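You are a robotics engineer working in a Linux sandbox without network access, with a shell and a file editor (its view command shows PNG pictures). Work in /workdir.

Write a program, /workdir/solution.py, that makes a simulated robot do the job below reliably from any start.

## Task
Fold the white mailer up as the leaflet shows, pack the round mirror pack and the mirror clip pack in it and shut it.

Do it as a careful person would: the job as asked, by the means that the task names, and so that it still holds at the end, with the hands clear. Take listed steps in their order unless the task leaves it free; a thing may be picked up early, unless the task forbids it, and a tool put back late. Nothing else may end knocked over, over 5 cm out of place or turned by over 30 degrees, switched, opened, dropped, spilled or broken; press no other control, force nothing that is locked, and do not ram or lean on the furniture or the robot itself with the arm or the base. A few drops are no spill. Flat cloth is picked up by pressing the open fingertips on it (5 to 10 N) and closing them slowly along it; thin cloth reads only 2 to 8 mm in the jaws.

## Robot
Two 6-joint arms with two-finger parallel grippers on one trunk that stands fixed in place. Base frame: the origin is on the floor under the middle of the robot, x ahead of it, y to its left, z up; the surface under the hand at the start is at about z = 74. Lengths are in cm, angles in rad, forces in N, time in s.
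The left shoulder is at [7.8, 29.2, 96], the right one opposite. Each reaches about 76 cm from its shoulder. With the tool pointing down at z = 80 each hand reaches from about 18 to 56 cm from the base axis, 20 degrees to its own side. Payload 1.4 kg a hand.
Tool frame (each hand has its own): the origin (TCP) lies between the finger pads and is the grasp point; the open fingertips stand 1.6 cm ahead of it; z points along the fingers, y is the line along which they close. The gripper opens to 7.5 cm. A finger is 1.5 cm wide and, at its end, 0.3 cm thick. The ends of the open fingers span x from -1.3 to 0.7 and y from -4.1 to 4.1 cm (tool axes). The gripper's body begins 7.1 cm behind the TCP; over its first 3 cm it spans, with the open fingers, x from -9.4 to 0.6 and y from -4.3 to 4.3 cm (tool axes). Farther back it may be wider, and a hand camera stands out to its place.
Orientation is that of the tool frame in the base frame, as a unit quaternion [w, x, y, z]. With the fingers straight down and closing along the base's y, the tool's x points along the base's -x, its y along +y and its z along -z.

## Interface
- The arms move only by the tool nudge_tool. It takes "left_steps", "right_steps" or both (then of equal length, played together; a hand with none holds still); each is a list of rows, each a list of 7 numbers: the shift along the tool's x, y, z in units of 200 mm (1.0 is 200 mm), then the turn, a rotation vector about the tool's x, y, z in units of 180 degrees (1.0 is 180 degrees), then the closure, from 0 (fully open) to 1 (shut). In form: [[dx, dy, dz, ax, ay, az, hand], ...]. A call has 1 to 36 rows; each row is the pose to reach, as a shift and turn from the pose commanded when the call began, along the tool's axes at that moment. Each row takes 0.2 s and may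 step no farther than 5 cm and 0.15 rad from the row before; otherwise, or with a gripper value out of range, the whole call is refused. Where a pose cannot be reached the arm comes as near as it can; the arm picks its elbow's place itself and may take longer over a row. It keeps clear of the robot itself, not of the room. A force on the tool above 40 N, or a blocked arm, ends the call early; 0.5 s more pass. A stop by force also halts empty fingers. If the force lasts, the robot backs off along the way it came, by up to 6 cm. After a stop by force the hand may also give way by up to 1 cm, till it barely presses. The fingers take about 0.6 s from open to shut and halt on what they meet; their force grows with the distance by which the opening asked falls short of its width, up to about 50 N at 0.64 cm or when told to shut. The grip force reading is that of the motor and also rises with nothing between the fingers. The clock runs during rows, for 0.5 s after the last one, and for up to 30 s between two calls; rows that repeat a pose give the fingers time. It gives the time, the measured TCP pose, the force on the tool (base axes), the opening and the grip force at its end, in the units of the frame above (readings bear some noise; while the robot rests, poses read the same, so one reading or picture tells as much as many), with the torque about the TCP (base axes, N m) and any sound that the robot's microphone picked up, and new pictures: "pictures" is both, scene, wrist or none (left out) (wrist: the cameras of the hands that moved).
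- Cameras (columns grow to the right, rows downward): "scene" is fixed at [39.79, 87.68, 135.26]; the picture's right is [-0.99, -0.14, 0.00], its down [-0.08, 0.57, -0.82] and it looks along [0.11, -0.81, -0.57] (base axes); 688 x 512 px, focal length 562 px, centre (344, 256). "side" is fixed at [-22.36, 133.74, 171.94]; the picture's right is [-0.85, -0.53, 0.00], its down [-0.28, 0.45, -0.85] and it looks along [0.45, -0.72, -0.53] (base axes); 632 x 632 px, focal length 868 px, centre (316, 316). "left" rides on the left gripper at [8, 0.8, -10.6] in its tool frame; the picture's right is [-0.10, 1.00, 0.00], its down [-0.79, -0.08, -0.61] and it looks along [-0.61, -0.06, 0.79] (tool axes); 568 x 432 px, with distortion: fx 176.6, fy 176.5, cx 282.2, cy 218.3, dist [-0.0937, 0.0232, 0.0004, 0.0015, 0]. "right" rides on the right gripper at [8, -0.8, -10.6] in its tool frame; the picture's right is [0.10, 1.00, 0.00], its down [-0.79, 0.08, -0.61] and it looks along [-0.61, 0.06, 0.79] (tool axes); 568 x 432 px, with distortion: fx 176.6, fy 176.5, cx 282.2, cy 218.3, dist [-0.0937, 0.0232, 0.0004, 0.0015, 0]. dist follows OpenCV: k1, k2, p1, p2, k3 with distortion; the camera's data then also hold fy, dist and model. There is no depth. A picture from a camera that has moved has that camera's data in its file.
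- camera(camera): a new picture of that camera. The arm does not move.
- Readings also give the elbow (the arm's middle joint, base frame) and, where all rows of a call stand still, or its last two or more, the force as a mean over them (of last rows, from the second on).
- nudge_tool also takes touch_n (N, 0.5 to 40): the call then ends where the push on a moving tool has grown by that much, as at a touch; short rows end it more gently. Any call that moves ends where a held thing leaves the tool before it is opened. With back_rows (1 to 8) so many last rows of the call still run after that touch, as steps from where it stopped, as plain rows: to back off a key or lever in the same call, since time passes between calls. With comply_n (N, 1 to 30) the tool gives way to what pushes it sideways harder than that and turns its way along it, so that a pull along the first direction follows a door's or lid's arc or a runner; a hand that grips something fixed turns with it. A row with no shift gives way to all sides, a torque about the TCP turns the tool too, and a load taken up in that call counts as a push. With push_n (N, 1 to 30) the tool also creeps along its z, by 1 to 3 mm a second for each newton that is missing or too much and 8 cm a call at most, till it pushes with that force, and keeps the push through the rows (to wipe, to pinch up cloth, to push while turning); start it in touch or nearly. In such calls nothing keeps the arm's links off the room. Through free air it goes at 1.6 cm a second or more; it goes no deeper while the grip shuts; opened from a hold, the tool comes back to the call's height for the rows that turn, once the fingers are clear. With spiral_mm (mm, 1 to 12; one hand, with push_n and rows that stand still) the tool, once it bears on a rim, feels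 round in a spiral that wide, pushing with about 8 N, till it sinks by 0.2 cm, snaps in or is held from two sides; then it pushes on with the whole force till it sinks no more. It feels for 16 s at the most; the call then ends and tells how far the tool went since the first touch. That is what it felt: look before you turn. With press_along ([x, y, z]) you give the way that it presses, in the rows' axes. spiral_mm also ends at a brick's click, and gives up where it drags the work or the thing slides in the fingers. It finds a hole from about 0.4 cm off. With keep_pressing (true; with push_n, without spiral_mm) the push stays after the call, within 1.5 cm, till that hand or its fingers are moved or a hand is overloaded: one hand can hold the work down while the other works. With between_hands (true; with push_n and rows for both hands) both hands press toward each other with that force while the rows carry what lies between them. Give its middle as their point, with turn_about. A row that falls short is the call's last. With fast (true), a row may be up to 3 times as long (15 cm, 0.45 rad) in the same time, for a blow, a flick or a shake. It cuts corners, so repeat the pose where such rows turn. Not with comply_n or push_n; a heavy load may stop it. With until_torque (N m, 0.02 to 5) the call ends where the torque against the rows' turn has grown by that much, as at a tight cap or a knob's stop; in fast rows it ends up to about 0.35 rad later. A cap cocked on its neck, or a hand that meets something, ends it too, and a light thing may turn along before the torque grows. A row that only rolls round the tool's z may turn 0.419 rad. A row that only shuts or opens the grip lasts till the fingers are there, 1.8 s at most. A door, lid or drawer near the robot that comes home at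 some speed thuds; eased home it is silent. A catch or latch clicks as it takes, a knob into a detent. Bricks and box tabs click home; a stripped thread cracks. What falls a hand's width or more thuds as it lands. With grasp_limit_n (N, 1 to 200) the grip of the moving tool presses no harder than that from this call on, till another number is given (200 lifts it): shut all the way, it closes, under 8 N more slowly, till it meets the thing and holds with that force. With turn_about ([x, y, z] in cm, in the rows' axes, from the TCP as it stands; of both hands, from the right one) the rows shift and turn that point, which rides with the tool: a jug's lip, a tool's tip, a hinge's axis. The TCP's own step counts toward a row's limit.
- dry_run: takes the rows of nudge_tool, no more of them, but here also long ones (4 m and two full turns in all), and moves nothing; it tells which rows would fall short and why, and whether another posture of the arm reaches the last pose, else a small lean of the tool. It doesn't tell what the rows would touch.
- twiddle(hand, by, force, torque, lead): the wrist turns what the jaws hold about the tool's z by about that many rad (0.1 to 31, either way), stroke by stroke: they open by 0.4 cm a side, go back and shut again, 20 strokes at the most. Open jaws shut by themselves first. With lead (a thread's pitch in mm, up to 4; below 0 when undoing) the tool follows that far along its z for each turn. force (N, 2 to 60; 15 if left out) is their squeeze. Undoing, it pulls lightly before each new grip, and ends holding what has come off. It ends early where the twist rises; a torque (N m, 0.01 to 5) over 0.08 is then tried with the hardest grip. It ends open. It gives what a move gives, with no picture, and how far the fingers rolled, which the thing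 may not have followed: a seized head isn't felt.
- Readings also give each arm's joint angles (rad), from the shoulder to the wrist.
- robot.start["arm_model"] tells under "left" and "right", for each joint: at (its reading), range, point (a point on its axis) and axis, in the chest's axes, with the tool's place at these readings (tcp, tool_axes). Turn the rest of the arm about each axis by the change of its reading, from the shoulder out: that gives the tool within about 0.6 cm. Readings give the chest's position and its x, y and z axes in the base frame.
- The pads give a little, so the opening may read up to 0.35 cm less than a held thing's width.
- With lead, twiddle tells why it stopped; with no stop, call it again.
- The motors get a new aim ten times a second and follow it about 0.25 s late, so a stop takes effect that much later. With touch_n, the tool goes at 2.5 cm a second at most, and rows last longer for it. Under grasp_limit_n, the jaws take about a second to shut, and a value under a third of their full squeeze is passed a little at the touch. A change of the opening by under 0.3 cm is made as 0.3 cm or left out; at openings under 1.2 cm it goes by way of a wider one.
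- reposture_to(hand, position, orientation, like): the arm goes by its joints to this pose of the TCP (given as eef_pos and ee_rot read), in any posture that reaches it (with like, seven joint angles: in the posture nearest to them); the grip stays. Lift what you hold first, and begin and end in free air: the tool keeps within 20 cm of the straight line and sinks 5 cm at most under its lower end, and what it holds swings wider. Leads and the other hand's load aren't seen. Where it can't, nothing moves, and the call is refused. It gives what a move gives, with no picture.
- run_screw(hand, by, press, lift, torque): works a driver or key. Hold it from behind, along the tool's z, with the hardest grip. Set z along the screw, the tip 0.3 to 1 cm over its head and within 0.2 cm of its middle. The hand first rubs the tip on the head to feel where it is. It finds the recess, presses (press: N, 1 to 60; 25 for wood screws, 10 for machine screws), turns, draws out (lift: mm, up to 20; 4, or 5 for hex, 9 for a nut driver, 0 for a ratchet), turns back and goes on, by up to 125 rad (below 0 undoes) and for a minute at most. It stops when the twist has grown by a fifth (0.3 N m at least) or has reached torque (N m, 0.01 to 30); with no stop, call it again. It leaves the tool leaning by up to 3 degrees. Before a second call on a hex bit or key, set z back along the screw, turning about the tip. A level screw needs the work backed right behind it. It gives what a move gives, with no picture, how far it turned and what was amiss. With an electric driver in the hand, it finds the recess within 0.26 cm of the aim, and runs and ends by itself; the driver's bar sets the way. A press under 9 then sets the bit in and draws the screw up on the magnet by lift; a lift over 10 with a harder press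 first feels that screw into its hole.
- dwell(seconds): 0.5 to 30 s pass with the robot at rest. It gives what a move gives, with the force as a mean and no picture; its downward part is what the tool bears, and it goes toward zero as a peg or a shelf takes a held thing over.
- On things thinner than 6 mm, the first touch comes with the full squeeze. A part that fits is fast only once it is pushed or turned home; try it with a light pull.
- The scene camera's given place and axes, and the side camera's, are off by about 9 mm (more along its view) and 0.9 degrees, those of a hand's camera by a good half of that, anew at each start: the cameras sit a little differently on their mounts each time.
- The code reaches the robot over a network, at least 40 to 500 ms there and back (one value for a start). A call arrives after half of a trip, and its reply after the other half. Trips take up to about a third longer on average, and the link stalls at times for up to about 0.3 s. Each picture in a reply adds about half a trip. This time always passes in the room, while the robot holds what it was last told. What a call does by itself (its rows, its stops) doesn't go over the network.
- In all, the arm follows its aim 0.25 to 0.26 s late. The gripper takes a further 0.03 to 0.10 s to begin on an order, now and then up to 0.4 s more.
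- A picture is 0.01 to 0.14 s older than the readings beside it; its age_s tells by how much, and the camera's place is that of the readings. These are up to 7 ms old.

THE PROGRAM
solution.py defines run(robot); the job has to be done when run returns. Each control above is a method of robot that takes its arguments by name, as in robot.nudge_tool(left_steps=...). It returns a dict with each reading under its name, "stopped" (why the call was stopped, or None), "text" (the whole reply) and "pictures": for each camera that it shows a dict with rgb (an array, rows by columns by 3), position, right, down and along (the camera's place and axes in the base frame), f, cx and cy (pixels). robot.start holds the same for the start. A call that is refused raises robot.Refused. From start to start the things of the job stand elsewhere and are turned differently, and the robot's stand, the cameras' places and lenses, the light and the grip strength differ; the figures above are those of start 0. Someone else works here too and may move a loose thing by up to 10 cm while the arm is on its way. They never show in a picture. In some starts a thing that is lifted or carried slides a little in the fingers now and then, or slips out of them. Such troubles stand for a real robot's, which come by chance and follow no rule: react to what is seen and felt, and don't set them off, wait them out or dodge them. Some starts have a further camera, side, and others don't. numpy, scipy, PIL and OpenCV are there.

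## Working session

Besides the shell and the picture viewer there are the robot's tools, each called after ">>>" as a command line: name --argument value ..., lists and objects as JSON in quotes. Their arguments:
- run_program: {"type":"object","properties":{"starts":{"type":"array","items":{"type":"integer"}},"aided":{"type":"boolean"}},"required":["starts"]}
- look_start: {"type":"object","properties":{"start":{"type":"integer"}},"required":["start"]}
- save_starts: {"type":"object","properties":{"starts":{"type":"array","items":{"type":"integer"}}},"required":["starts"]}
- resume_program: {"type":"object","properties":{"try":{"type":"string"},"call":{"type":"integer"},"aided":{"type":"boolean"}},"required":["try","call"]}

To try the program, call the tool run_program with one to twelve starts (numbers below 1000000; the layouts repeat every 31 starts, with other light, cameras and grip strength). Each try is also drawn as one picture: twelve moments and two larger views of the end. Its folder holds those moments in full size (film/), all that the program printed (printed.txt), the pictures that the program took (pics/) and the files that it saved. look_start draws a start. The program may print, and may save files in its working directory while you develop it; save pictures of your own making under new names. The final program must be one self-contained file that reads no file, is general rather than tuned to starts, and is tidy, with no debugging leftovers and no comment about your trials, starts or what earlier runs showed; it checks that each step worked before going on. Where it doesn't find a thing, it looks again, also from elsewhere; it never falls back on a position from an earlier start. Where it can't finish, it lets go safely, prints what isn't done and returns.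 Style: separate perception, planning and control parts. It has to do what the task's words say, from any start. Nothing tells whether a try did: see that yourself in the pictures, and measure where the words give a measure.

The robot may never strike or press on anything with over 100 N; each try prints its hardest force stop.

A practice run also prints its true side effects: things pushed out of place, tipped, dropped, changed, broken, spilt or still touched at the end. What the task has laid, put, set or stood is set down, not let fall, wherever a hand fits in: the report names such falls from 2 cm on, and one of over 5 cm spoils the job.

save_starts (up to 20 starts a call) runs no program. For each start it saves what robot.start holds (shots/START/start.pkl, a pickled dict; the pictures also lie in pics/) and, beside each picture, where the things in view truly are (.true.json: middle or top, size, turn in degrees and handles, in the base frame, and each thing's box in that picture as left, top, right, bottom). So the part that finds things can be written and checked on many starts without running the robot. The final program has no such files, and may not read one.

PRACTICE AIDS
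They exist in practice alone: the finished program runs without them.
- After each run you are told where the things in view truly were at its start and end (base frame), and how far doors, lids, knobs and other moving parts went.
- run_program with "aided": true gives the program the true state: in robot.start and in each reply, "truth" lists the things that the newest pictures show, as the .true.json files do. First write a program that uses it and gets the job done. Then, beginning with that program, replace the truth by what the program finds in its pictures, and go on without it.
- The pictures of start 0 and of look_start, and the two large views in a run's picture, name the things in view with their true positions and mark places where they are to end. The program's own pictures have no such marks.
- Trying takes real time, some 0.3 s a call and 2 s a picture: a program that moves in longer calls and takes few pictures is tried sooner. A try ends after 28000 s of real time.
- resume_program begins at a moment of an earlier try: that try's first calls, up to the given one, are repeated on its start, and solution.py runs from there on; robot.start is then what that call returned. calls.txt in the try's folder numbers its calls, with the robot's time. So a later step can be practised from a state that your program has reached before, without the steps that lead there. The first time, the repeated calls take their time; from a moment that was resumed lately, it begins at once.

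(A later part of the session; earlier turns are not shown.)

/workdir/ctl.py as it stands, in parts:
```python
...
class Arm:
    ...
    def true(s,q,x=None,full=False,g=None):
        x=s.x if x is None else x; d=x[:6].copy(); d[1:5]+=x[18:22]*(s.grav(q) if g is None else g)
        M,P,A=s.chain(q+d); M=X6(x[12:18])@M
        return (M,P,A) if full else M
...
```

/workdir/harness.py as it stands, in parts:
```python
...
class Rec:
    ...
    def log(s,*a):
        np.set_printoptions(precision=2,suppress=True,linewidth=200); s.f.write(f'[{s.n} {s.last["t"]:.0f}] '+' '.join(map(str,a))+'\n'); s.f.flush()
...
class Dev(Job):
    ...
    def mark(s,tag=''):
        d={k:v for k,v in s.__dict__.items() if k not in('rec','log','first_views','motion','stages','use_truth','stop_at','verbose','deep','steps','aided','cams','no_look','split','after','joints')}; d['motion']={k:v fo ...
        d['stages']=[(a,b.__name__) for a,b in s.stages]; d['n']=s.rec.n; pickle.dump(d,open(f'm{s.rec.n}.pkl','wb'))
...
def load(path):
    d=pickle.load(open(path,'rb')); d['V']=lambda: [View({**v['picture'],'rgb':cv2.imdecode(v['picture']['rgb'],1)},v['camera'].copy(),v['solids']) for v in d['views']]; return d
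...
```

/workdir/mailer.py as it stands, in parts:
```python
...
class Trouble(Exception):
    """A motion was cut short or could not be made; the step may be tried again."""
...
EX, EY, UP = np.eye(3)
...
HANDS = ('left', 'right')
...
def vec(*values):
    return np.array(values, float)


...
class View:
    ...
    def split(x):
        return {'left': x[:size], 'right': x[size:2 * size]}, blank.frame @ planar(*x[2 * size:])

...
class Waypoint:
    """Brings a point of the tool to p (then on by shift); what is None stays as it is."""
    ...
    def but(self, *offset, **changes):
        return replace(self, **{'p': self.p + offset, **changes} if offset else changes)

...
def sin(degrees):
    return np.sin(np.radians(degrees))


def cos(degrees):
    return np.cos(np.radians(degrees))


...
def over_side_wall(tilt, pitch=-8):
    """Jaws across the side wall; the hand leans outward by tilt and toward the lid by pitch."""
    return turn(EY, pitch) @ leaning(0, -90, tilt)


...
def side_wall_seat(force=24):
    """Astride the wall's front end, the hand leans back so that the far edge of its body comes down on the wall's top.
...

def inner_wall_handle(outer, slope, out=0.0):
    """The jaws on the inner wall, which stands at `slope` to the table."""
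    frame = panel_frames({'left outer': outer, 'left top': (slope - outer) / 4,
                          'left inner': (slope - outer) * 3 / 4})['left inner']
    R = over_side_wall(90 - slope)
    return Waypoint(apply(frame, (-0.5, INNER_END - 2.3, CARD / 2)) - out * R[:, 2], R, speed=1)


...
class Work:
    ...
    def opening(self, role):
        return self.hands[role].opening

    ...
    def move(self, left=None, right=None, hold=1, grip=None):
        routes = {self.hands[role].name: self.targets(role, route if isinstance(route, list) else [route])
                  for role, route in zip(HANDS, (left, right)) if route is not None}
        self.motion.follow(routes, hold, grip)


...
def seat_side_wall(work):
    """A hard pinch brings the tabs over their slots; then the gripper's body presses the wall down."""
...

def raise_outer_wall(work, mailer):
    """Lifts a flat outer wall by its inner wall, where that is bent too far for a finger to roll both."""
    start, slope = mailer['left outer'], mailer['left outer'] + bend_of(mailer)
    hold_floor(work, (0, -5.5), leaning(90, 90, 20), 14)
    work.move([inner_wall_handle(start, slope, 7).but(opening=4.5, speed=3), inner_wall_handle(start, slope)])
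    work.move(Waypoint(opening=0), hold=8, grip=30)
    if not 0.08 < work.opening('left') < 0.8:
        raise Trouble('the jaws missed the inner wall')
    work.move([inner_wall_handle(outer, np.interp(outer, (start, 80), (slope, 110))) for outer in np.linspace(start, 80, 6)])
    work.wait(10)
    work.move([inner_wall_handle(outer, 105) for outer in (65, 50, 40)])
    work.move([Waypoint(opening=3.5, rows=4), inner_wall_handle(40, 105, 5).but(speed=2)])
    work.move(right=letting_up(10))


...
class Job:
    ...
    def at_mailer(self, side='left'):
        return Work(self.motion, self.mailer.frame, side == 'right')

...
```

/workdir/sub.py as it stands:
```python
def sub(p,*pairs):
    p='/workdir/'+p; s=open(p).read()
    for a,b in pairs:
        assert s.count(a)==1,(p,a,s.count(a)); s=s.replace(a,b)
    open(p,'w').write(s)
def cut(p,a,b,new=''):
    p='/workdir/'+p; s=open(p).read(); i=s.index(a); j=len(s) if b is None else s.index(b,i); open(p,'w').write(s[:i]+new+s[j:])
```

```bash
cd /workdir; cat harness.py; cat stub_close.py; cat x2.py
```

```text
"""dev harness: logs, truth override, dataset, resume"""
import sys; sys.path.insert(0,'/workdir')
import mailer as M
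from mailer import *
import pickle,time,traceback,builtins
NAMES={'front wall':'front','back wall':'back','lid':'lid','tuck flap':'tuck'}
for s_ in HANDS:
    for a,b in (('front ear','front ear'),('back ear','back ear'),('lid wing','wing'),('outer wall','outer'),('wall top','top'),('inner wall','inner')): NAMES[f'{s_} {a}']=f'{s_} {b}'
PIV={'left outer':(0,10.83),'right outer':(0,-10.83),'front':(-6.65,0),'back':(6.65,0)}
SH={c:''.join(w[0] for w in c.split()) for c in CREASES}; SH.update({'left top':'lt','right top':'rt','tuck':'tk'})
def show(m,fresh=CREASES): return '(%.1f %.1f %.1f) '%(*m.frame[:2,3],heading_of(m.frame))+' '.join(f'{SH[c]}={m[c]:.0f}' for c in fresh if fresh is not CREASES or abs(m[c])>1.5)
def changed(a,b): return [c for c in CREASES if abs(a[c]-b[c])>2.5]
class Rec:
    def __init__(s,robot): s.robot=robot; s.start=robot.start; s.Refused=robot.Refused; s.n=0; s.truth={}; s.pics={}; s.last=robot.start; s.seen(robot.start); s.f=open('log.txt','w')
    def log(s,*a):
        np.set_printoptions(precision=2,suppress=True,linewidth=200); s.f.write(f'[{s.n} {s.last["t"]:.0f}] '+' '.join(map(str,a))+'\n'); s.f.flush()
    def seen(s,r):
        for x in r.get('truth') or []: s.truth[NAMES.get(x['name'].replace('white mailer ',''),x['name'])]=x
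        s.pics.update(r.get('pictures') or {})
    def __getattr__(s,k):
        if k.startswith('__'): raise AttributeError(k)
        def f(**a):
            s.n+=1
            try: r=getattr(s.robot,k)(**a)
            except s.Refused as e: s.log('REFUSED',k,e); raise
            if 't' in r and 'left_eef_pos' in r: s.last=r
            s.seen(r)
            for l in r['text'].splitlines():
                if l.startswith('heard') or 'reach' in l or 'left the' in l: s.log('  !',l[:200])
            if r.get('stopped'): s.log('  STOP',r['stopped'][:200])
            return r
        return f
class Dev(Job):
    use_truth=False; stop_at=None; verbose=None; deep=None; current=''; inside=False; steps=999; cams=('side','scene')
    def __init__(s,robot,state=None,**opt):
        s.rec=Rec(robot); s.aided=bool(robot.start.get('truth')); s.true=None; s.k=0; s.__dict__.update(opt); M.print=lambda *a:(s.rec.log('PRINT',*a),builtins.print(*a))
        if state is None: super().__init__(s.rec)
        else:
            d=pickle.load(open(state,'rb')); s.motion=Motion.__new__(Motion); s.motion.__dict__.update(d.pop('motion')); s.motion.robot=s.rec; [h.__dict__.setdefault('doubt',0.0) for h in s.motion.hands.values()]; s.rec.n=d.pop('n'); st=d.pop('stages'); s.latched=set(opt.get('latched',())); s.__dict__.update(d); s.stages=[(a,getattr(s,b)) for a,b in st]
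        s.log=s.rec.log
    def mark(s,tag=''):
        d={k:v for k,v in s.__dict__.items() if k not in('rec','log','first_views','motion','stages','use_truth','stop_at','verbose','deep','steps','aided','cams','no_look','split','after','joints')}; d['motion']={k:v for k,v in s.motion.__dict__.items() if k!='robot'}
        d['stages']=[(a,b.__name__) for a,b in s.stages]; d['n']=s.rec.n; pickle.dump(d,open(f'm{s.rec.n}.pkl','wb'))
    def truth(s,cams=None,outcome={}):
        if not s.aided: return None
        for c in (s.cams if cams is None else cams):
            if c in s.rec.start['pictures'] or c=='scene' or s.__dict__.get('has_side'): s.rec.camera(camera=c)
        t=s.rec.truth; m=t.get('white mailer'); old=s.true
        if m is None: return old
        A=[(0,0)]+[v for k,v in PIV.items() if k in t]; P=[m['centre'][:2]]+[t[k]['pivot'][:2] for k in PIV if k in t]; a=np.radians(m['yaw']+90); A=np.array(A); P=np.array(P)
        if len(A)>2: a0=A-A.mean(0); p0=P-P.mean(0); a=np.arctan2((a0[:,0]*p0[:,1]-a0[:,1]*p0[:,0]).sum(),(a0*p0).sum())
        a=np.degrees(a); c=P.mean(0)-turn(UP,a)[:2,:2]@A.mean(0); ang={c_:(t[c_]['now'] if c_ in t else outcome.get(c_,old[c_] if old else 0.)) for c_ in CREASES}
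        fresh=[c_ for c_ in CREASES if c_ in t]; Rm=turn(UP,a)
        def slope(k): v=Rm.T@np.array(t[k]['axis'])*SIGN[k.split()[0]]; return v
        for wall,sg in (('front',-1),('back',1)):
            ks=[k for k in (f'left {wall} ear',f'right {wall} ear') if k in t]
            if wall not in t and ks: v=slope(ks[0]); ang[wall]=np.degrees(np.arctan2(sg*v[2],v[0])); fresh.append(wall)
        ks=[k for k in ('left wing','right wing') if k in t]
        if 'lid' not in t and ks: v=slope(ks[0]); ang['lid']=wrap(np.degrees(np.arctan2(v[2],v[0]))-ang['back']); fresh.append('lid')
        s.true=Mailer(s.__dict__.get('C',np.eye(4))@planar(*c,a,74),ang); s.tilt=m['tilt']; s.fresh=fresh; return s.true
    def record(s,kind,views,**extra):
        s.k+=1; V=[dict(picture={**v.picture,'rgb':cv2.imencode('.png',v.picture['rgb'])[1]},camera=v.camera.copy(),solids=v.solids) for v in views]; extra['edge']=s.edge
        pickle.dump(dict(kind=kind,views=V,true=s.true,fresh=getattr(s,'fresh',[]),mailer=s.mailer,**extra),open(f'{kind}{s.rec.n:04d}.pkl','wb'))
    def survey(s):
        s.has_side='side' in s.rec.start['pictures']; t0=time.time(); super().survey(); s.rec.truth={}; t=s.truth(); s.C=s.mailer.frame@inverse(t.frame) if t else np.eye(4); s.log('SURVEY',show(s.mailer),'z %.2f edge %.1f'%(s.table,s.edge),'true',t and show(t),'%.0fs'%(time.time()-t0)); s.mark()
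    def observe(s,views,outcome):
        t=s.truth(outcome=outcome); s.record('look',views,outcome=outcome); before=s.mailer; t0=time.time()
        ok=super().observe(views,outcome); m=s.mailer; o=[show(m,changed(before,m)) if ok else 'LOST']
        if t:
            E=inverse(t.frame)@m.frame; bad=[f'{SH[c]}={t[c]:.0f}' for c in s.fresh if abs(m[c]-t[c])>4.5 and c[-3:] not in('top','ner')]+[f'{h[0]}bend={b:.0f}' for h in HANDS for a,b in [[x[h+' top']+x[h+' inner'] for x in (m,t)]] if abs(a-b)>5 and h+' top' in s.fresh]
            if np.linalg.norm(E[:2,3])>0.35 or abs(heading_of(E))>1: bad.append('off(%.1f %.1f %.1f)'%(*E[:2,3],heading_of(E)))
            if s.tilt: bad.append('TILT %d'%s.tilt)
            if bad: o+=['| TRUE',*bad]
        s.log('  ',*o,'%.0fs'%(time.time()-t0) if time.time()-t0>6 else ''); s.mark(); return ok
    def look(s,*a,**k):
        if s.steps<=0 and s.__dict__.get('no_look'): raise SystemExit
        if s.__dict__.pop('skip',False): return
        s.rec.truth={}; super().look(*a,**k)
    def attempt(s,name,action):
        if s.stop_at and s.stop_at in name: raise SystemExit
        s.steps-=1; s.current=name
        if s.steps<0: raise SystemExit
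        s.log('==',name,s.tries[name] or ''); s.inside=True; r=super().attempt(name,action); s.inside=False; return r
    def see_pack(s,pack,views):
        s.record('pack',views,pack=pack,truth=s.rec.truth.get(pack.name)); r=super().see_pack(pack,views); t=s.rec.truth.get(pack.name)
        s.log('  pack',pack.name[:6],*((s.packs[pack][:3,3],round(heading_of(s.packs[pack])%180)) if r else ('NOT SEEN',)),*(('true',apply(s.C,t['centre']),t['yaw']%180,t['tilt']) if t else ())); return r
_init=View.__init__
def init(s,picture,camera,solids): _init(s,picture,camera,solids); s.picture=picture; s.solids=solids
View.__init__=init
_cal=M.calibrate
def cal(arms,sightings,blank):
    r=_cal(arms,sightings,blank); JOB[0].log('calibration',len(sightings),'median %.2f p75 %.2f max %.2f last %.2f'%(np.median(r[1]),np.percentile(r[1],75),max(r[1]),r[1][-1])); return r
M.calibrate=cal
_edge=M.find_table_edge
def edge_(views,blank):
    JOB[0].record('edge',views); JOB[0].log('lines',*[step_lines(v,blank) for v in views]); return _edge(views,blank)
M.find_table_edge=edge_
_move=Work.move
def move(s,left=None,right=None,hold=1,grip=None):
    j=JOB[0] if JOB else None
    if j and j.__dict__.get('split') and j.verbose in j.current and j.inside and isinstance(left,list) and len(left)>=j.split and (right is None or isinstance(right,list) and len(right)==len(left)):
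        for i in range(len(left)): move(s,left[i],right and right[i],hold if i==len(left)-1 else 0,grip)
        return
    try: _move(s,left,right,hold,grip)
    finally:
        j=JOB[0] if JOB else None
        if j and j.verbose and j.verbose in j.current and j.inside and s.motion.robot.n>j.__dict__.get('after',0):
            o=[]
            for role,r in zip(HANDS,(left,right)):
                if r is not None:
                    h=s.hands[role]; F=(s.flip@inverse(s.frame))[:3,:3]@np.array(j.rec.last[h.name+'_wrist_force']); tip=s.tip(role); rot=np.degrees(to_rotvec(s.local(h.pose)[:3,:3]@s.aim(role)[:3,:3].T))
                    o+=[role[0],tip.round(1),'err',(tip-apply(s.aim(role),TIP)).round(1),*(('rot',rot.round()) if np.abs(rot).max()>1.5 else ()),'F',F.round(),'o',h.opening,*(('q',np.degrees(h.q).round(),) if j.__dict__.get('joints') else ())]
                elif np.abs(s.hands[role].target.wrench).max()>3: o+=['('+role[0],s.tip(role).round(1),((s.flip@inverse(s.frame))[:3,:3]@np.array(j.rec.last[s.hands[role].name+'_wrist_force'])).round(),')']
            if j.deep:
                keep=j.true; j.rec.truth={}; t=j.truth(j.deep); o+=['>>',show(t,[c for c in j.fresh if abs(t[c]-keep[c])>0.5])[0 if gap(t.frame,keep.frame)[0]>0.15 or gap(t.frame,keep.frame)[1]>0.01 else show(t,[]).index(')')+1:]]
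            j.log('    .',*o); j.mark()
Work.move=move; JOB=[]
def load(path):
    d=pickle.load(open(path,'rb')); d['V']=lambda: [View({**v['picture'],'rgb':cv2.imdecode(v['picture']['rgb'],1)},v['camera'].copy(),v['solids']) for v in d['views']]; return d
def main(robot,state=None,**opt):
    j=Dev(robot,state,**opt); JOB.append(j)
    try: j.run()
    except SystemExit: pass
    except Exception: j.log(traceback.format_exc()); raise
    j.log('END')
import sys; sys.path.insert(0,'/workdir')
import harness
import mailer as M
from x2 import *
variant(M.close_side_wall,('work.move(roll)','work.move(roll[:4]); work.move(roll[4:])'))
def run(robot): harness.main(robot,'/workdir/runs/129_start1/m322.pkl',steps=1,verbose='closing',deep=('side','scene'),skip=True,no_look=True,split=6)
import sys; sys.path.insert(0,'/workdir')
import harness, mailer as M, inspect
from mailer import *
def variant(fn,*pairs):
    src=inspect.getsource(fn)
    for a,b in pairs:
        assert a in src,a; src=src.replace(a,b)
    exec(src,M.__dict__)
```

```bash
cd /workdir && diff src_before_palm/3_planning.py src/3_planning.py; diff src_before_palm/4_control.py src/4_control.py; diff src_before_palm/5_job.py src/5_job.py; ls runs | tail -30
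```

```text
280,281c280,282
< def over_side_wall(tilt):
<     return turn(EY, -8) @ leaning(0, -90, tilt)
---
> def over_side_wall(tilt, pitch=-8):
>     """Jaws across the side wall; the hand leans outward by tilt and toward the lid by pitch."""
>     return turn(EY, pitch) @ leaning(0, -90, tilt)
284,286c285,287
< # The angle of the outer wall, the bend between it and the inner wall, the fingertip's distance from the inner
< # wall's crease, the tilt of the hand, its opening, and its push inward and downward.
< Stage = namedtuple('Stage', 'outer bend radius tilt opening inward down')
---
> # The angle of the outer wall and the bend between it and the inner wall; the fingertip's x and its distance from the
> # inner wall's crease; the tilt and pitch of the hand, its opening, and its push inward and downward.
> Stage = namedtuple('Stage', 'outer bend x radius tilt pitch opening inward down')
288,289c289,294
<     (3, 33, 5.2, 50, 0, 2.2, 0), (10, 44, 5.2, 50, 0, 2.5, 0), (30, 44, 5.2, 50, 0, 2.5, 0.6),
<     (50, 42, 5.2, 48, 0, 2.2, 1.2), (70, 40, 5.2, 46, 0, 2, 1.5), (90, 38, 5.2, 45, 0, 2, 1.8))]
---
>     (3, 33, -1, 5.2, 50, -8, 0, 2.2, 0),
>     (10, 44, -1, 5.2, 50, -8, 0, 2.5, 0),
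>     (30, 44, -1, 5.2, 50, -8, 0, 2.5, 0.6),
>     (50, 42, -1, 5.2, 48, -8, 0, 2.2, 1.2),
>     (70, 40, -1, 5.2, 46, -8, 0, 2, 1.5),
>     (90, 38, -1, 5.2, 45, -8, 0, 2, 1.8))]
292,294c297,304
<     (65, 25, 1.9, 46, 5.5, 2.5, 0), (89, 32, 1.9, 43, 6, 4, 1), (90, 52, 2, 40, 6.3, 6.5, 3), (90, 75, 2.6, 38, 6.3, 5, 4.5),
<     (88, 97, 3.8, 31, 5.2, 4, 4), (88, 120, 4.8, 22, 4.8, 3, 3.6), (88, 142, 4.8, 17, 3.7, 1.5, 2.4),
<     (86, 163, 4.6, 10, 2.3, 1.5, 1.3))]
---
>     (65, 25, -5, 1.9, 46, 0, 5.5, 2.5, 0),
>     (89, 32, -5, 1.9, 43, 4, 6, 4, 1),
>     (90, 52, -5, 2, 40, 8, 6.3, 6.5, 3),
>     (90, 75, -5, 2.6, 38, 10, 6.3, 5, 4.5),
>     (88, 97, -5, 3.8, 31, 12, 5.2, 4, 4),
>     (88, 120, -5, 4.8, 22, 12, 4.8, 3, 3.6),
>     (88, 142, -5, 4.8, 17, 12, 3.7, 1.5, 2.4),
>     (86, 163, -5, 4.6, 10, 12, 2.3, 1.5, 1.3))]
300a311,314
> def is_closed(mailer):
>     return mailer['left outer'] > 84 and bend_of(mailer) > 168
> 
> 
305,306c319,320
<     R = over_side_wall(stage.tilt)
<     p = touching(frame, 'left inner', (-0.5, INNER_CREASE + stage.radius), R, fingers(0)[1]) - off * frame[:3, 2]
---
>     R = over_side_wall(stage.tilt, stage.pitch)
>     p = touching(frame, 'left inner', (stage.x, INNER_CREASE + stage.radius), R, fingers(0)[1]) - off * frame[:3, 2]
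334c348
<         return [Waypoint(vec(-0.3, 9, 11), over_side_wall(2), 7)], [Waypoint(vec(-0.3, 9, 5), speed=1)]
---
>         return [Waypoint(vec(-5, 9, 11), over_side_wall(2, 12), 7)], [Waypoint(vec(-5, 9, 5), speed=1)]
336c350
<     first = on_inner_wall(at_rest(ahead[0], outer, bend)._replace(opening=5.5 if outer + bend < 100 else 7.4), 1.5)
---
>     first = on_inner_wall(at_rest(ahead[0], outer, bend)._replace(opening=4 if outer + bend < 100 else 7.4), 1.5)
337a352,363
> 
> 
> def side_wall_seat(force=24):
>     """Astride the wall's front end, the hand leans back so that the far edge of its body comes down on the wall's top.
> 
>     Gives the approach, the pinch and the press, which begins with the jaws still shut."""
>     start = Waypoint(vec(-5.2, 10.5, 2), over_side_wall(2, 12), 3.4, speed=0.7)
>     home = start.but(0, 0, -1, opening=0, force=-force * UP, torque=0.07 * force * EY)
>     return ([start.but(0, -0.4, 1), start.but(0, -0.4, 0)],
>             [start.but(opening=1.1, rows=8), start.but(opening=0, rows=3)],
>             [start.but(opening=0, rows=4), home.but(rows=14), home.but(rows=3), home.but(opening=1.4, rows=5),
>              start.but(0, 0, -0.7, speed=1), start.but(2, -0.3, 7.5, speed=1.5)])
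339,343c339,343
< def seat_side_wall(work, tries):
<     """A low, hard pinch brings the tabs over their slots; then the inner finger drags them in."""
<     outward = min(5.5 + 2 * tries, 10) * EY
<     work.move([Waypoint(vec(-0.3, 10.1, 2.5), over_side_wall(2), 3.4, speed=0.8), Waypoint(vec(-0.3, 10.1, 0.9), speed=0.6)])
<     work.move([Waypoint(vec(-0.3, 10.5, 0.9), opening=1.1, rows=8), Waypoint(opening=0, rows=3)], hold=6, grip=45)
---
> def seat_side_wall(work):
>     """A hard pinch brings the tabs over their slots; then the gripper's body presses the wall down."""
>     approach, pinch, press = side_wall_seat()
>     work.move(approach)
>     work.move(pinch, hold=6, grip=45)
346,358c346
<     work.wait(1)
<     work.move(Waypoint(force=outward - 6 * UP, speed=1), hold=4, grip=9)
<     work.move(Waypoint(opening=1.25, force=outward - 6 * UP), hold=2)
<     work.move(by(0, 0, -0.5, force=outward - 16 * UP, rows=12), hold=2)
<     work.move([Waypoint(opening=3, force=-12 * UP, rows=4), Waypoint(speed=1), Waypoint(vec(0, 10.2, 9.5), speed=1.5)])
< 
< 
< def press_side_walls(work, roles):
<     """Shut fingers press on the top of the side wall next to them."""
<     tops = [Waypoint(vec(0, 10.2 * SIGN[role], 7.1), over_side_wall(2 * SIGN[role]), 0) for role in roles]
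<     work.move(*(top.but(0, 0, 2.4) for top in tops), hold=8, grip=20)
<     work.move(*([top.but(speed=0.5), Waypoint(force=-20 * UP, speed=0.7)] for top in tops))
<     work.move(*([Waypoint(speed=1.5), by(0, 0, 4)] for _ in tops))
---
>     work.move(press, grip=9)
385c373
< def close_side_wall(work, mailer, tries):
---
> def close_side_wall(work, mailer):
387c375
<     hold_floor(work, (0, -5), leaning(90, 90, 20), 14)
---
>     hold_floor(work, (-3.2, -5), leaning(90, 90, 20), 14)
394,395c382
<     seat_side_wall(work, tries)
<     press_side_walls(work, ['left'])
---
>     seat_side_wall(work)
48c48
<         if outer + bend < 48:
---
>         if outer + bend < 50:
52c52
<             if not latched and outer < 65 and mailer[wall] < 87 and tries[f'righting the {wall} wall'] <= tries[f'closing the {side} wall']:
---
>             if not latched and bend < 40 and mailer[wall] < 87 - 3 * tries[f'righting the {wall} wall']:
54,57c54,55
<         yield Step(f'closing the {side} wall', 'tray', side, close_side_wall,
<                    {'front': 89, 'back': 89, **SIDE_WALL})
<     if not tries['pressing the side walls home']:
<         yield Step('pressing the side walls home', 'tray', 'left', lambda w, m, n: press_side_walls(w, HANDS), {})
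---
>         yield Step(f'closing the {side} wall', 'tray', side, lambda w, m, n: close_side_wall(w, m),
>                    {'front': 88, 'back': 88, **SIDE_WALL})
307,308c305,308
<             self.attempt(step.name, lambda: step.skill(self.at_mailer(step.side), self.mailer.for_side(step.side), again))
<             if step.skill is close_side_wall and self.motion.clicks > clicks:
---
>             work, mailer = self.at_mailer(step.side), self.mailer.for_side(step.side)
>             ran_through = self.attempt(step.name, lambda: step.skill(work, mailer, again))
>             closing = step.name.startswith('closing')
>             if closing and self.motion.clicks > clicks:
310a311,313
>             # A click between two calls goes unheard: a wall that stays shut through a second press is fast, too.
>             if closing and ran_through and is_closed(mailer) and is_closed(self.mailer.for_side(step.side)):
>                 self.latched.add(step.side)
111_start17
112_start15
113_start12
114_start17
115_start17
116_start0
116_start11
116_start13
116_start19
116_start29
116_start8
117_start0
118_start0
119_start0
120_start0
121_start0
122_start0
123_start0
124_start0
125_start0
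126_start0
127_start0
128_start0
129_start1
129_start10
129_start18
129_start20
129_start21
129_start7
130_start1
```

```bash
cd /workdir && for d in runs/*; do if [ -f $d/log.txt ]; then n=$(grep -c '== closing' $d/log.txt); if [ $n -gt 0 ] && grep -q SURVEY $d/log.txt; then echo $d L$(grep -c '== closing the left' $d/log.txt) R$(grep -c '== closing the right' $d/log.txt) stops $(grep -c STOP $d/log.txt) $(grep PRINT $d/log.txt | tail -1 | cut -c1-70); fi; fi; done; cat runs/130_start1/log.txt | cut -c1-220 | sed 's/(r \[[^)]*)//'
```

```text
runs/075_start1 L5 R0 stops 4 [326 805] PRINT Gave up (closing the left wall failed 4 times). Not do
runs/075_start8 L1 R1 stops 0 [572 1416] PRINT Gave up (lowering the lid failed 4 times). Not done:
runs/082_start20 L1 R1 stops 0 [572 1719] PRINT Gave up (the mailer is lost from sight). Not done: sh
runs/082_start30 L1 R1 stops 1 [526 1380] PRINT Gave up (the mailer is lost from sight). Not done: sh
runs/082_start7 L1 R1 stops 2 [579 1480] PRINT Gave up (the mailer is lost from sight). Not done: sh
runs/089_start0 L1 R2 stops 1 [549 1509] PRINT The mailer is folded, packed and shut.
runs/089_start10 L1 R1 stops 1 [494 1461] PRINT The mailer is folded, packed and shut.
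runs/089_start13 L1 R1 stops 1 [493 1422] PRINT The mailer is folded, packed and shut.
runs/089_start27 L1 R1 stops 1 [585 1460] PRINT The mailer is folded, packed and shut.
runs/091_start51 L1 R7 stops 1 [422 1185] PRINT Gave up (closing the right wall failed 6 times). Not
runs/105_start2 L1 R2 stops 3 [499 1347] PRINT The mailer is folded, packed and shut.
runs/105_start3 L1 R7 stops 0 [413 1370] PRINT Gave up (closing the right wall failed 6 times). Not
runs/105_start4 L1 R1 stops 2 [513 1430] PRINT The mailer is folded, packed and shut.
runs/105_start5 L1 R2 stops 2 [496 1332] PRINT The mailer is folded, packed and shut.
runs/105_start6 L2 R1 stops 3 [561 1553] PRINT The mailer is folded, packed and shut.
runs/105_start9 L1 R2 stops 3 [570 1530] PRINT The mailer is folded, packed and shut.
runs/111_start12 L7 R0 stops 2 [413 1097] PRINT Gave up (closing the left wall failed 6 times). Not d
runs/111_start14 L1 R1 stops 2 [563 1583] PRINT The mailer is folded, packed and shut.
runs/111_start15 L2 R1 stops 3 [582 1547] PRINT The mailer is folded, packed and shut.
runs/111_start16 L1 R1 stops 0 [532 1618] PRINT The mailer is folded, packed and shut.
runs/111_start17 L1 R1 stops 4 [602 1576] PRINT The mailer is folded, packed and shut.
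runs/116_start0 L7 R0 stops 0 [487 1413] PRINT Gave up (closing the left wall failed 6 times). Not d
runs/116_start11 L1 R1 stops 1 [529 1552] PRINT The mailer is folded, packed and shut.
runs/116_start13 L1 R1 stops 0 [548 1660] PRINT The mailer is folded, packed and shut.
runs/116_start19 L1 R1 stops 3 [542 1618] PRINT The mailer is folded, packed and shut.
runs/116_start29 L2 R1 stops 2 [589 1600] PRINT The mailer is folded, packed and shut.
runs/116_start8 L1 R1 stops 1 [550 1458] PRINT The mailer is folded, packed and shut.
runs/129_start1 L2 R5 stops 6 [582 1572] PRINT The mailer is folded, packed and shut.
runs/129_start10 L2 R2 stops 2 [533 1602] PRINT The mailer is folded, packed and shut.
runs/129_start18 L1 R2 stops 3 [527 1553] PRINT The mailer is folded, packed and shut.
runs/129_start20 L1 R2 stops 3 [528 1620] PRINT The mailer is folded, packed and shut.
runs/129_start21 L1 R1 stops 2 [491 1305] PRINT The mailer is folded, packed and shut.
runs/129_start7 L1 R1 stops 4 [519 1388] PRINT The mailer is folded, packed and shut.
[322 860] == closing the right wall 
[325 868]     . r [-3.5 -4.9  0.3] err [-0.3  0.1  0.3] F [-1. -1. 19.] o 0.0 >>  
[328 872]     . l [-5.  19.5  5.3] err [ 0.   0.1 -0.1] F [0. 2. 3.] o 3.95  >>  
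[331 877]     . l [-5.4  9.6  6. ] err [-0.1 -0.6 -0.2] F [-6.  4.  2.] o 6.26  >>  rfe=90 rbe=90 ro=90 rt=42 ri=34
[332 882]   ! stopped in row 16 (right hand): the held thing left the tool; the commanded pose is now the measured one
[332 882]   STOP stopped in row 16 (right hand): the held thing left the tool; the commanded pose is now the measured one
[335 883]     . l [-5.4  9.8  3.4] err [-0.4 -0.1  0.8] F [0. 0. 0.] o 2.24  >>  rt=99 ri=58
[339 894]     . l [-5.2  9.4  2.3] err [-0.  -0.7  0.3] F [1. 0. 3.] o 3.36  >>  ro=89 rt=98 ri=54
[342 898]     . l [-5.1 10.5  2.3] err [0.1 0.  0.3] F [ 3. -3. -1.] o 0.88  >>  f=87 ro=90 rt=71 ri=109
[345 899]     . l [-5.1 10.5  2.3] err [0.1 0.  0.3] F [ 4. -3. -1.] o 0.88  >>  
[348 903]     . l [-5.6 10.8  1.5] err [-0.4  0.3  0.5] F [ 2. -2. 30.] o 0.88  >>  rt=72 ri=108
[351 904]     . l [-5.6 10.8  1.5] err [-0.4  0.3  0.5] F [ 3. -1. 29.] o 0.88  >>  
[352 906]   STOP stopped in row 5 (right hand): the force on the tool passed its limit at 40 N (the readings are from after the stop); the commanded pose is now the measured one
[354 906]     . l [-5.2 10.7  1.1] err [0. 0. 0.] F [ 1. -1.  5.] o 1.4 >>  f=86 b=86 rt=70 ri=109
[354 906] PRINT Trouble with closing the right wall: stopped in row 5 (right hand): the force on the tool passed its limit at 40 N (the readings are from after the stop)
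[357 908]     . l [35.2  8.9  1. ] err [ 0.   0.2 -0.1] F [1. 0. 5.] o 7.49 >>  f=88 b=87 rt=76 ri=77
[360 910]     . l [36.4  9.   7.3] err [-0.3  0.2 -0.6] F [-2.  0. -3.] o 7.49 >>  rfe=85 rbe=85 ro=51 rt=56 ri=60
[363 912]     . l [36.6  9.  15.1] err [-0.   0.1 -0.5] F [-2.  0. -4.] o 7.49 >>  l=-31
[367 914]     . l [37.1  6.8  0.5] err [-0.1 -0.  -0. ] F [-0.  1.  4.] o 0.0 >>  
[370 916]     . l [37.2  9.   7.1] err [-0.  -0.2 -0. ] F [-1. -0. -3.] o 0.0 >>  
[373 918]     . l [37.5  8.9 15.1] err [ 0.2 -0.3  0.1] F [-0. -0. -3.] o 0.0 >>  
[374 919] END
```

```bash
cd /workdir && python3 - <<'E'
import json,glob,pickle,sys
sys.path.insert(0,'/workdir')
import harness
f=sorted(glob.glob('shots/1/pics/*scene*.true.json'))[0]
d=json.load(open(f))
for x in (d if isinstance(d,list) else d.get('things',d))[:6]: print(x)
import numpy as np
for n in (339,342,345,348,354):
    m=pickle.load(open(f'runs/130_start1/m{n}.pkl','rb'))['true']
    print(n,[m[k] for k in ('right outer','right top','right inner','front','back')])
E
```

```text
{'name': 'white mailer', 'centre': [41.9, 0.4, 74.1], 'size': [21.6, 13.3, 0.3], 'yaw': -102.0, 'tilt': 0, 'foot_top_z': [74.0, 74.3], 'box': [226, 241, 361, 351]}
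{'name': 'round mirror pack', 'centre': [47.3, 37.3, 75.0], 'size': [5.8, 5.8, 2.1], 'yaw': 138.0, 'tilt': 0, 'foot_top_z': [74.0, 76.1], 'box': [195, 159, 215, 184]}
{'name': 'white mailer inside', 'top': [42.3, 0.3, 74.3], 'size': [17.2, 10.6], 'yaw': -102.0}
{'name': 'mirror clip pack', 'centre': [47.7, -33.3, 75.0], 'size': [8.4, 4.4, 2.0], 'yaw': -54.0, 'tilt': 0, 'foot_top_z': [74.0, 76.0], 'box': [440, 393, 523, 453]}
{'name': 'white mailer right front ear', 'centre': [29.4, -10.8, 74.1], 'handles': [[29.3, -13.3, 74.1]], 'moves': 'turns', 'axis': [-0.98, 0.21, 0.0], 'pivot': [29.8, -7.8, 74.1], 'now': -0.0, 'shut_open': [90.0, 0.0], 'box': [214, 349, 274, 393]}
{'name': 'white mailer left front ear', 'centre': [35.0, 15.6, 74.1], 'handles': [[35.9, 17.9, 74.1]], 'moves': 'turns', 'axis': [0.98, -0.21, 0.0], 'pivot': [34.2, 12.7, 74.1], 'now': -0.0, 'shut_open': [90.0, 0.0], 'box': [181, 239, 224, 268]}
339 [88.9, 98.0, 53.9, 88.0, 87.8]
342 [89.9, 71.0, 109.1, 87.4, 87.3]
345 [89.9, 71.1, 109.0, 87.4, 87.3]
348 [89.9, 72.0, 108.2, 87.4, 87.3]
354 [89.9, 69.5, 108.9, 86.5, 86.4]
```

```bash
cd /workdir && cat > t29.py <<'E'
import glob,pickle,sys,re
sys.path.insert(0,'/workdir')
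import harness
import numpy as np
def tab(o,t,i):
    a=np.radians(np.cumsum([o,t,i])); L=np.array([6.7,.68,6.79]); return 10.83+L@np.cos(a),.15+L@np.sin(a)
seen=set()
for d in sorted(glob.glob('runs/*')):
    o=[]
    for f in sorted(glob.glob(d+'/m*.pkl'),key=lambda f:int(re.sub(r'\D','',f.split('/')[-1]) or 0)):
        try: m=pickle.load(open(f,'rb'))['true']
        except Exception: continue
        if m is None: continue
        for s in ('left','right'):
            a=tuple(m[f'{s} {k}'] for k in ('outer','top','inner'))
            if a[0]>80 and a[1]+a[2]>170 and (d,s,a) not in seen and a!=(90,90,90):
                seen.add((d,s,a)); y,z=tab(*a)
                if 0.12<z<0.4: o.append('%s%s %.1f/%.1f/%.1f y%.2f z%.2f'%(f.split('/')[-1][:-4],s[0],*a,y,z))
    if o: print(d[5:],' | '.join(o[:7]))
E
python3 t29.py | cut -c1-300
```

```text
075_start8 m310l 89.6/81.8/97.5 y10.07 z0.16 | m322l 89.6/81.6/97.7 y10.07 z0.17 | m342r 89.9/69.4/109.2 y10.03 z0.30 | m389r 89.9/69.4/109.1 y10.02 z0.30 | m404l 89.6/81.3/98.0 y10.07 z0.17 | m429l 89.6/81.2/98.1 y10.08 z0.17 | m450l 89.7/81.2/98.1 y10.08 z0.17
076_start8 m327l 89.6/81.6/97.7 y10.07 z0.17 | m363l 89.6/81.4/97.9 y10.07 z0.17
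077_start8 m327l 89.6/81.6/97.7 y10.07 z0.17 | m358l 89.6/81.5/97.9 y10.09 z0.17 | m358r 89.6/83.3/96.0 y10.07 z0.15
078_start1 m313l 89.6/79.2/100.0 y10.07 z0.19
079_start1 m287r 89.7/78.3/101.0 y10.08 z0.20
082_start30 m312r 89.6/80.7/98.6 y10.08 z0.18 | m375r 89.7/80.7/98.6 y10.08 z0.17 | m395r 89.7/80.8/98.5 y10.08 z0.17 | m405r 89.7/80.9/98.4 y10.08 z0.17 | m420r 89.7/81.0/98.4 y10.09 z0.17 | m430r 89.7/81.0/98.3 y10.08 z0.17 | m456r 89.6/81.2/98.2 y10.09 z0.17
082_start7 m315r 89.7/80.4/98.9 y10.08 z0.18 | m398r 89.6/80.9/98.5 y10.09 z0.17 | m409r 89.7/81.1/98.3 y10.09 z0.17 | m420r 89.7/81.1/98.2 y10.08 z0.17 | m437r 89.7/81.2/98.1 y10.08 z0.17 | m452r 89.7/81.4/97.9 y10.07 z0.17 | m463r 89.6/81.4/97.9 y10.07 z0.17
083_start7 m517r 89.6/81.7/97.7 y10.09 z0.16
084_start7 m517r 89.6/81.7/97.7 y10.09 z0.16
089_start0 m337r 89.9/69.3/109.4 y10.04 z0.30
089_start13 m286l 89.6/81.1/98.2 y10.08 z0.17 | m298l 89.6/81.2/98.1 y10.08 z0.17 | m316l 89.6/81.3/98.0 y10.07 z0.17 | m316r 89.6/82.5/96.8 y10.07 z0.15
105_start6 m266l 89.9/69.4/109.2 y10.03 z0.30 | m276l 89.9/69.4/109.3 y10.04 z0.30 | m316l 89.7/80.2/99.1 y10.08 z0.18 | m328l 89.7/80.3/99.0 y10.08 z0.18
105_start9 m371r 89.6/82.6/96.7 y10.07 z0.15
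111_start12 m313l 89.6/81.0/98.3 y10.08 z0.17
116_start11 m335r 89.6/81.7/97.6 y10.07 z0.16 | m424r 89.6/81.8/97.5 y10.07 z0.16 | m434r 89.6/82.0/97.3 y10.07 z0.16 | m449r 89.6/82.1/97.2 y10.07 z0.16 | m470r 89.6/82.2/97.1 y10.07 z0.16 | m485r 89.6/82.3/97.1 y10.09 z0.16 | m496r 89.6/82.3/97.0 y10.07 z0.16
116_start13 m298l 89.6/81.0/98.3 y10.08 z0.17 | m310l 89.6/81.1/98.2 y10.08 z0.17 | m342l 89.6/81.3/98.1 y10.09 z0.17
116_start29 m330l 89.9/69.5/109.0 y10.02 z0.30 | m397r 89.6/83.1/96.3 y10.08 z0.15
125_start0 m394r 89.8/69.6/107.5 y9.85 z0.31
126_start0 m339l 89.7/69.6/106.9 y9.78 z0.32
128_start0 m323l 89.9/72.5/107.6 y10.19 z0.27
129_start1 m279l 89.7/78.1/101.2 y10.08 z0.20 | m377r 89.6/70.3/105.1 y9.65 z0.32
129_start10 m351r 89.8/69.6/107.5 y9.85 z0.31
130_start1 m342r 89.9/71.0/109.1 y10.20 z0.28 | m345r 89.9/71.1/109.0 y10.20 z0.28 | m348r 89.9/72.0/108.2 y10.21 z0.27 | m351r 89.9/72.2/108.0 y10.21 z0.27 | m354r 89.9/69.5/108.9 y10.00 z0.30
```

```bash
cd /workdir && python3 - <<'E'
from sub import *
sub('harness.py',("            j.log('    .',*o); j.mark()",
"""                for sd in HANDS:
                    a=[t[f'{sd} {k}'] for k in ('outer','top','inner')]
                    if a[1]+a[2]>165 and s.hands['left'].name==sd: b=np.radians(np.cumsum(a)); L=np.array([6.7,.68,6.79]); o+=['TAB %.1f y%.2f z%.2f'%(a[1],10.83+L@np.cos(b),.15+L@np.sin(b))]
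            j.log('    .',*o); j.mark()"""))
open('harness.py','a').write('''
def direct(robot,state,fn,side,**opt):
    j=Dev(robot,state,**opt); JOB.append(j); j.current=j.verbose; j.inside=True
    try: fn(j.at_mailer(side))
    except Trouble as t: j.log('TROUBLE',t)
    except Exception: j.log(traceback.format_exc()); raise
    j.log('END')
''')
cut('src/3_planning.py','def side_wall_seat(','def inner_wall_handle','''def on_side_wall(force, opening, **rest):
    """Astride the wall's front end, the hand leans back so that the far edge of its body bears on the wall's top."""
    return Waypoint(vec(-5.2, 10.5, 1), over_side_wall(2, 12), opening, force=-force * UP, torque=0.07 * force * EY, **rest)


''')
cut('src/4_control.py','def seat_side_wall(','def raise_outer_wall','''def seat_side_wall(work, force=25):
    """A hard pinch brings the tabs over their slots; as the grip slackens, the gripper's body presses them in."""
    work.move([on_side_wall(0, 3.4, speed=0.7).but(0, -0.4, 2), on_side_wall(0, 3.4, speed=0.6).but(0, -0.4, 0.8),
               on_side_wall(4, 3.4, speed=0.3).but(0, -0.4, 0)])
    work.move([on_side_wall(4, 1.1, rows=8), on_side_wall(4, 0, rows=3)], hold=6, grip=45)
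    if work.opening('left') < 0.55:
        raise Trouble('the side wall has slipped off the finger')
    work.move(on_side_wall(force, 0, rows=12), hold=2, grip=7)
    for grip in (4, 2):
        work.move(on_side_wall(force, 0), hold=4, grip=grip)
    work.move([on_side_wall(force, 1.4, rows=4), on_side_wall(0, 1.4, speed=1).but(0, 0, 0.3),
               on_side_wall(0, 1.4, speed=1.5).but(2, -0.3, 8.5)], grip=20)


''')
E
./build.sh; cat > d.sh <<'E'
#!/bin/bash
# d.sh run call side [python]
cat > /workdir/solution.py <<F
import sys; sys.path.insert(0,'/workdir')
import harness
import mailer as M
from x2 import *
$4
def run(robot): harness.direct(robot,'$(ls /workdir/runs/$1*/m$2.pkl)',lambda w: M.seat_side_wall(w),'$3',verbose='closing',deep=('side','scene'),split=2)
F
E
chmod +x d.sh; ./d.sh 130_start1 335 right; cat sub.py
```

```text
def sub(p,*pairs):
    p='/workdir/'+p; s=open(p).read()
    for a,b in pairs:
        assert s.count(a)==1,(p,a,s.count(a)); s=s.replace(a,b)
    open(p,'w').write(s)
def cut(p,a,b,new=''):
    p='/workdir/'+p; s=open(p).read(); i=s.index(a); j=len(s) if b is None else s.index(b,i); open(p,'w').write(s[:i]+new+s[j:])
```

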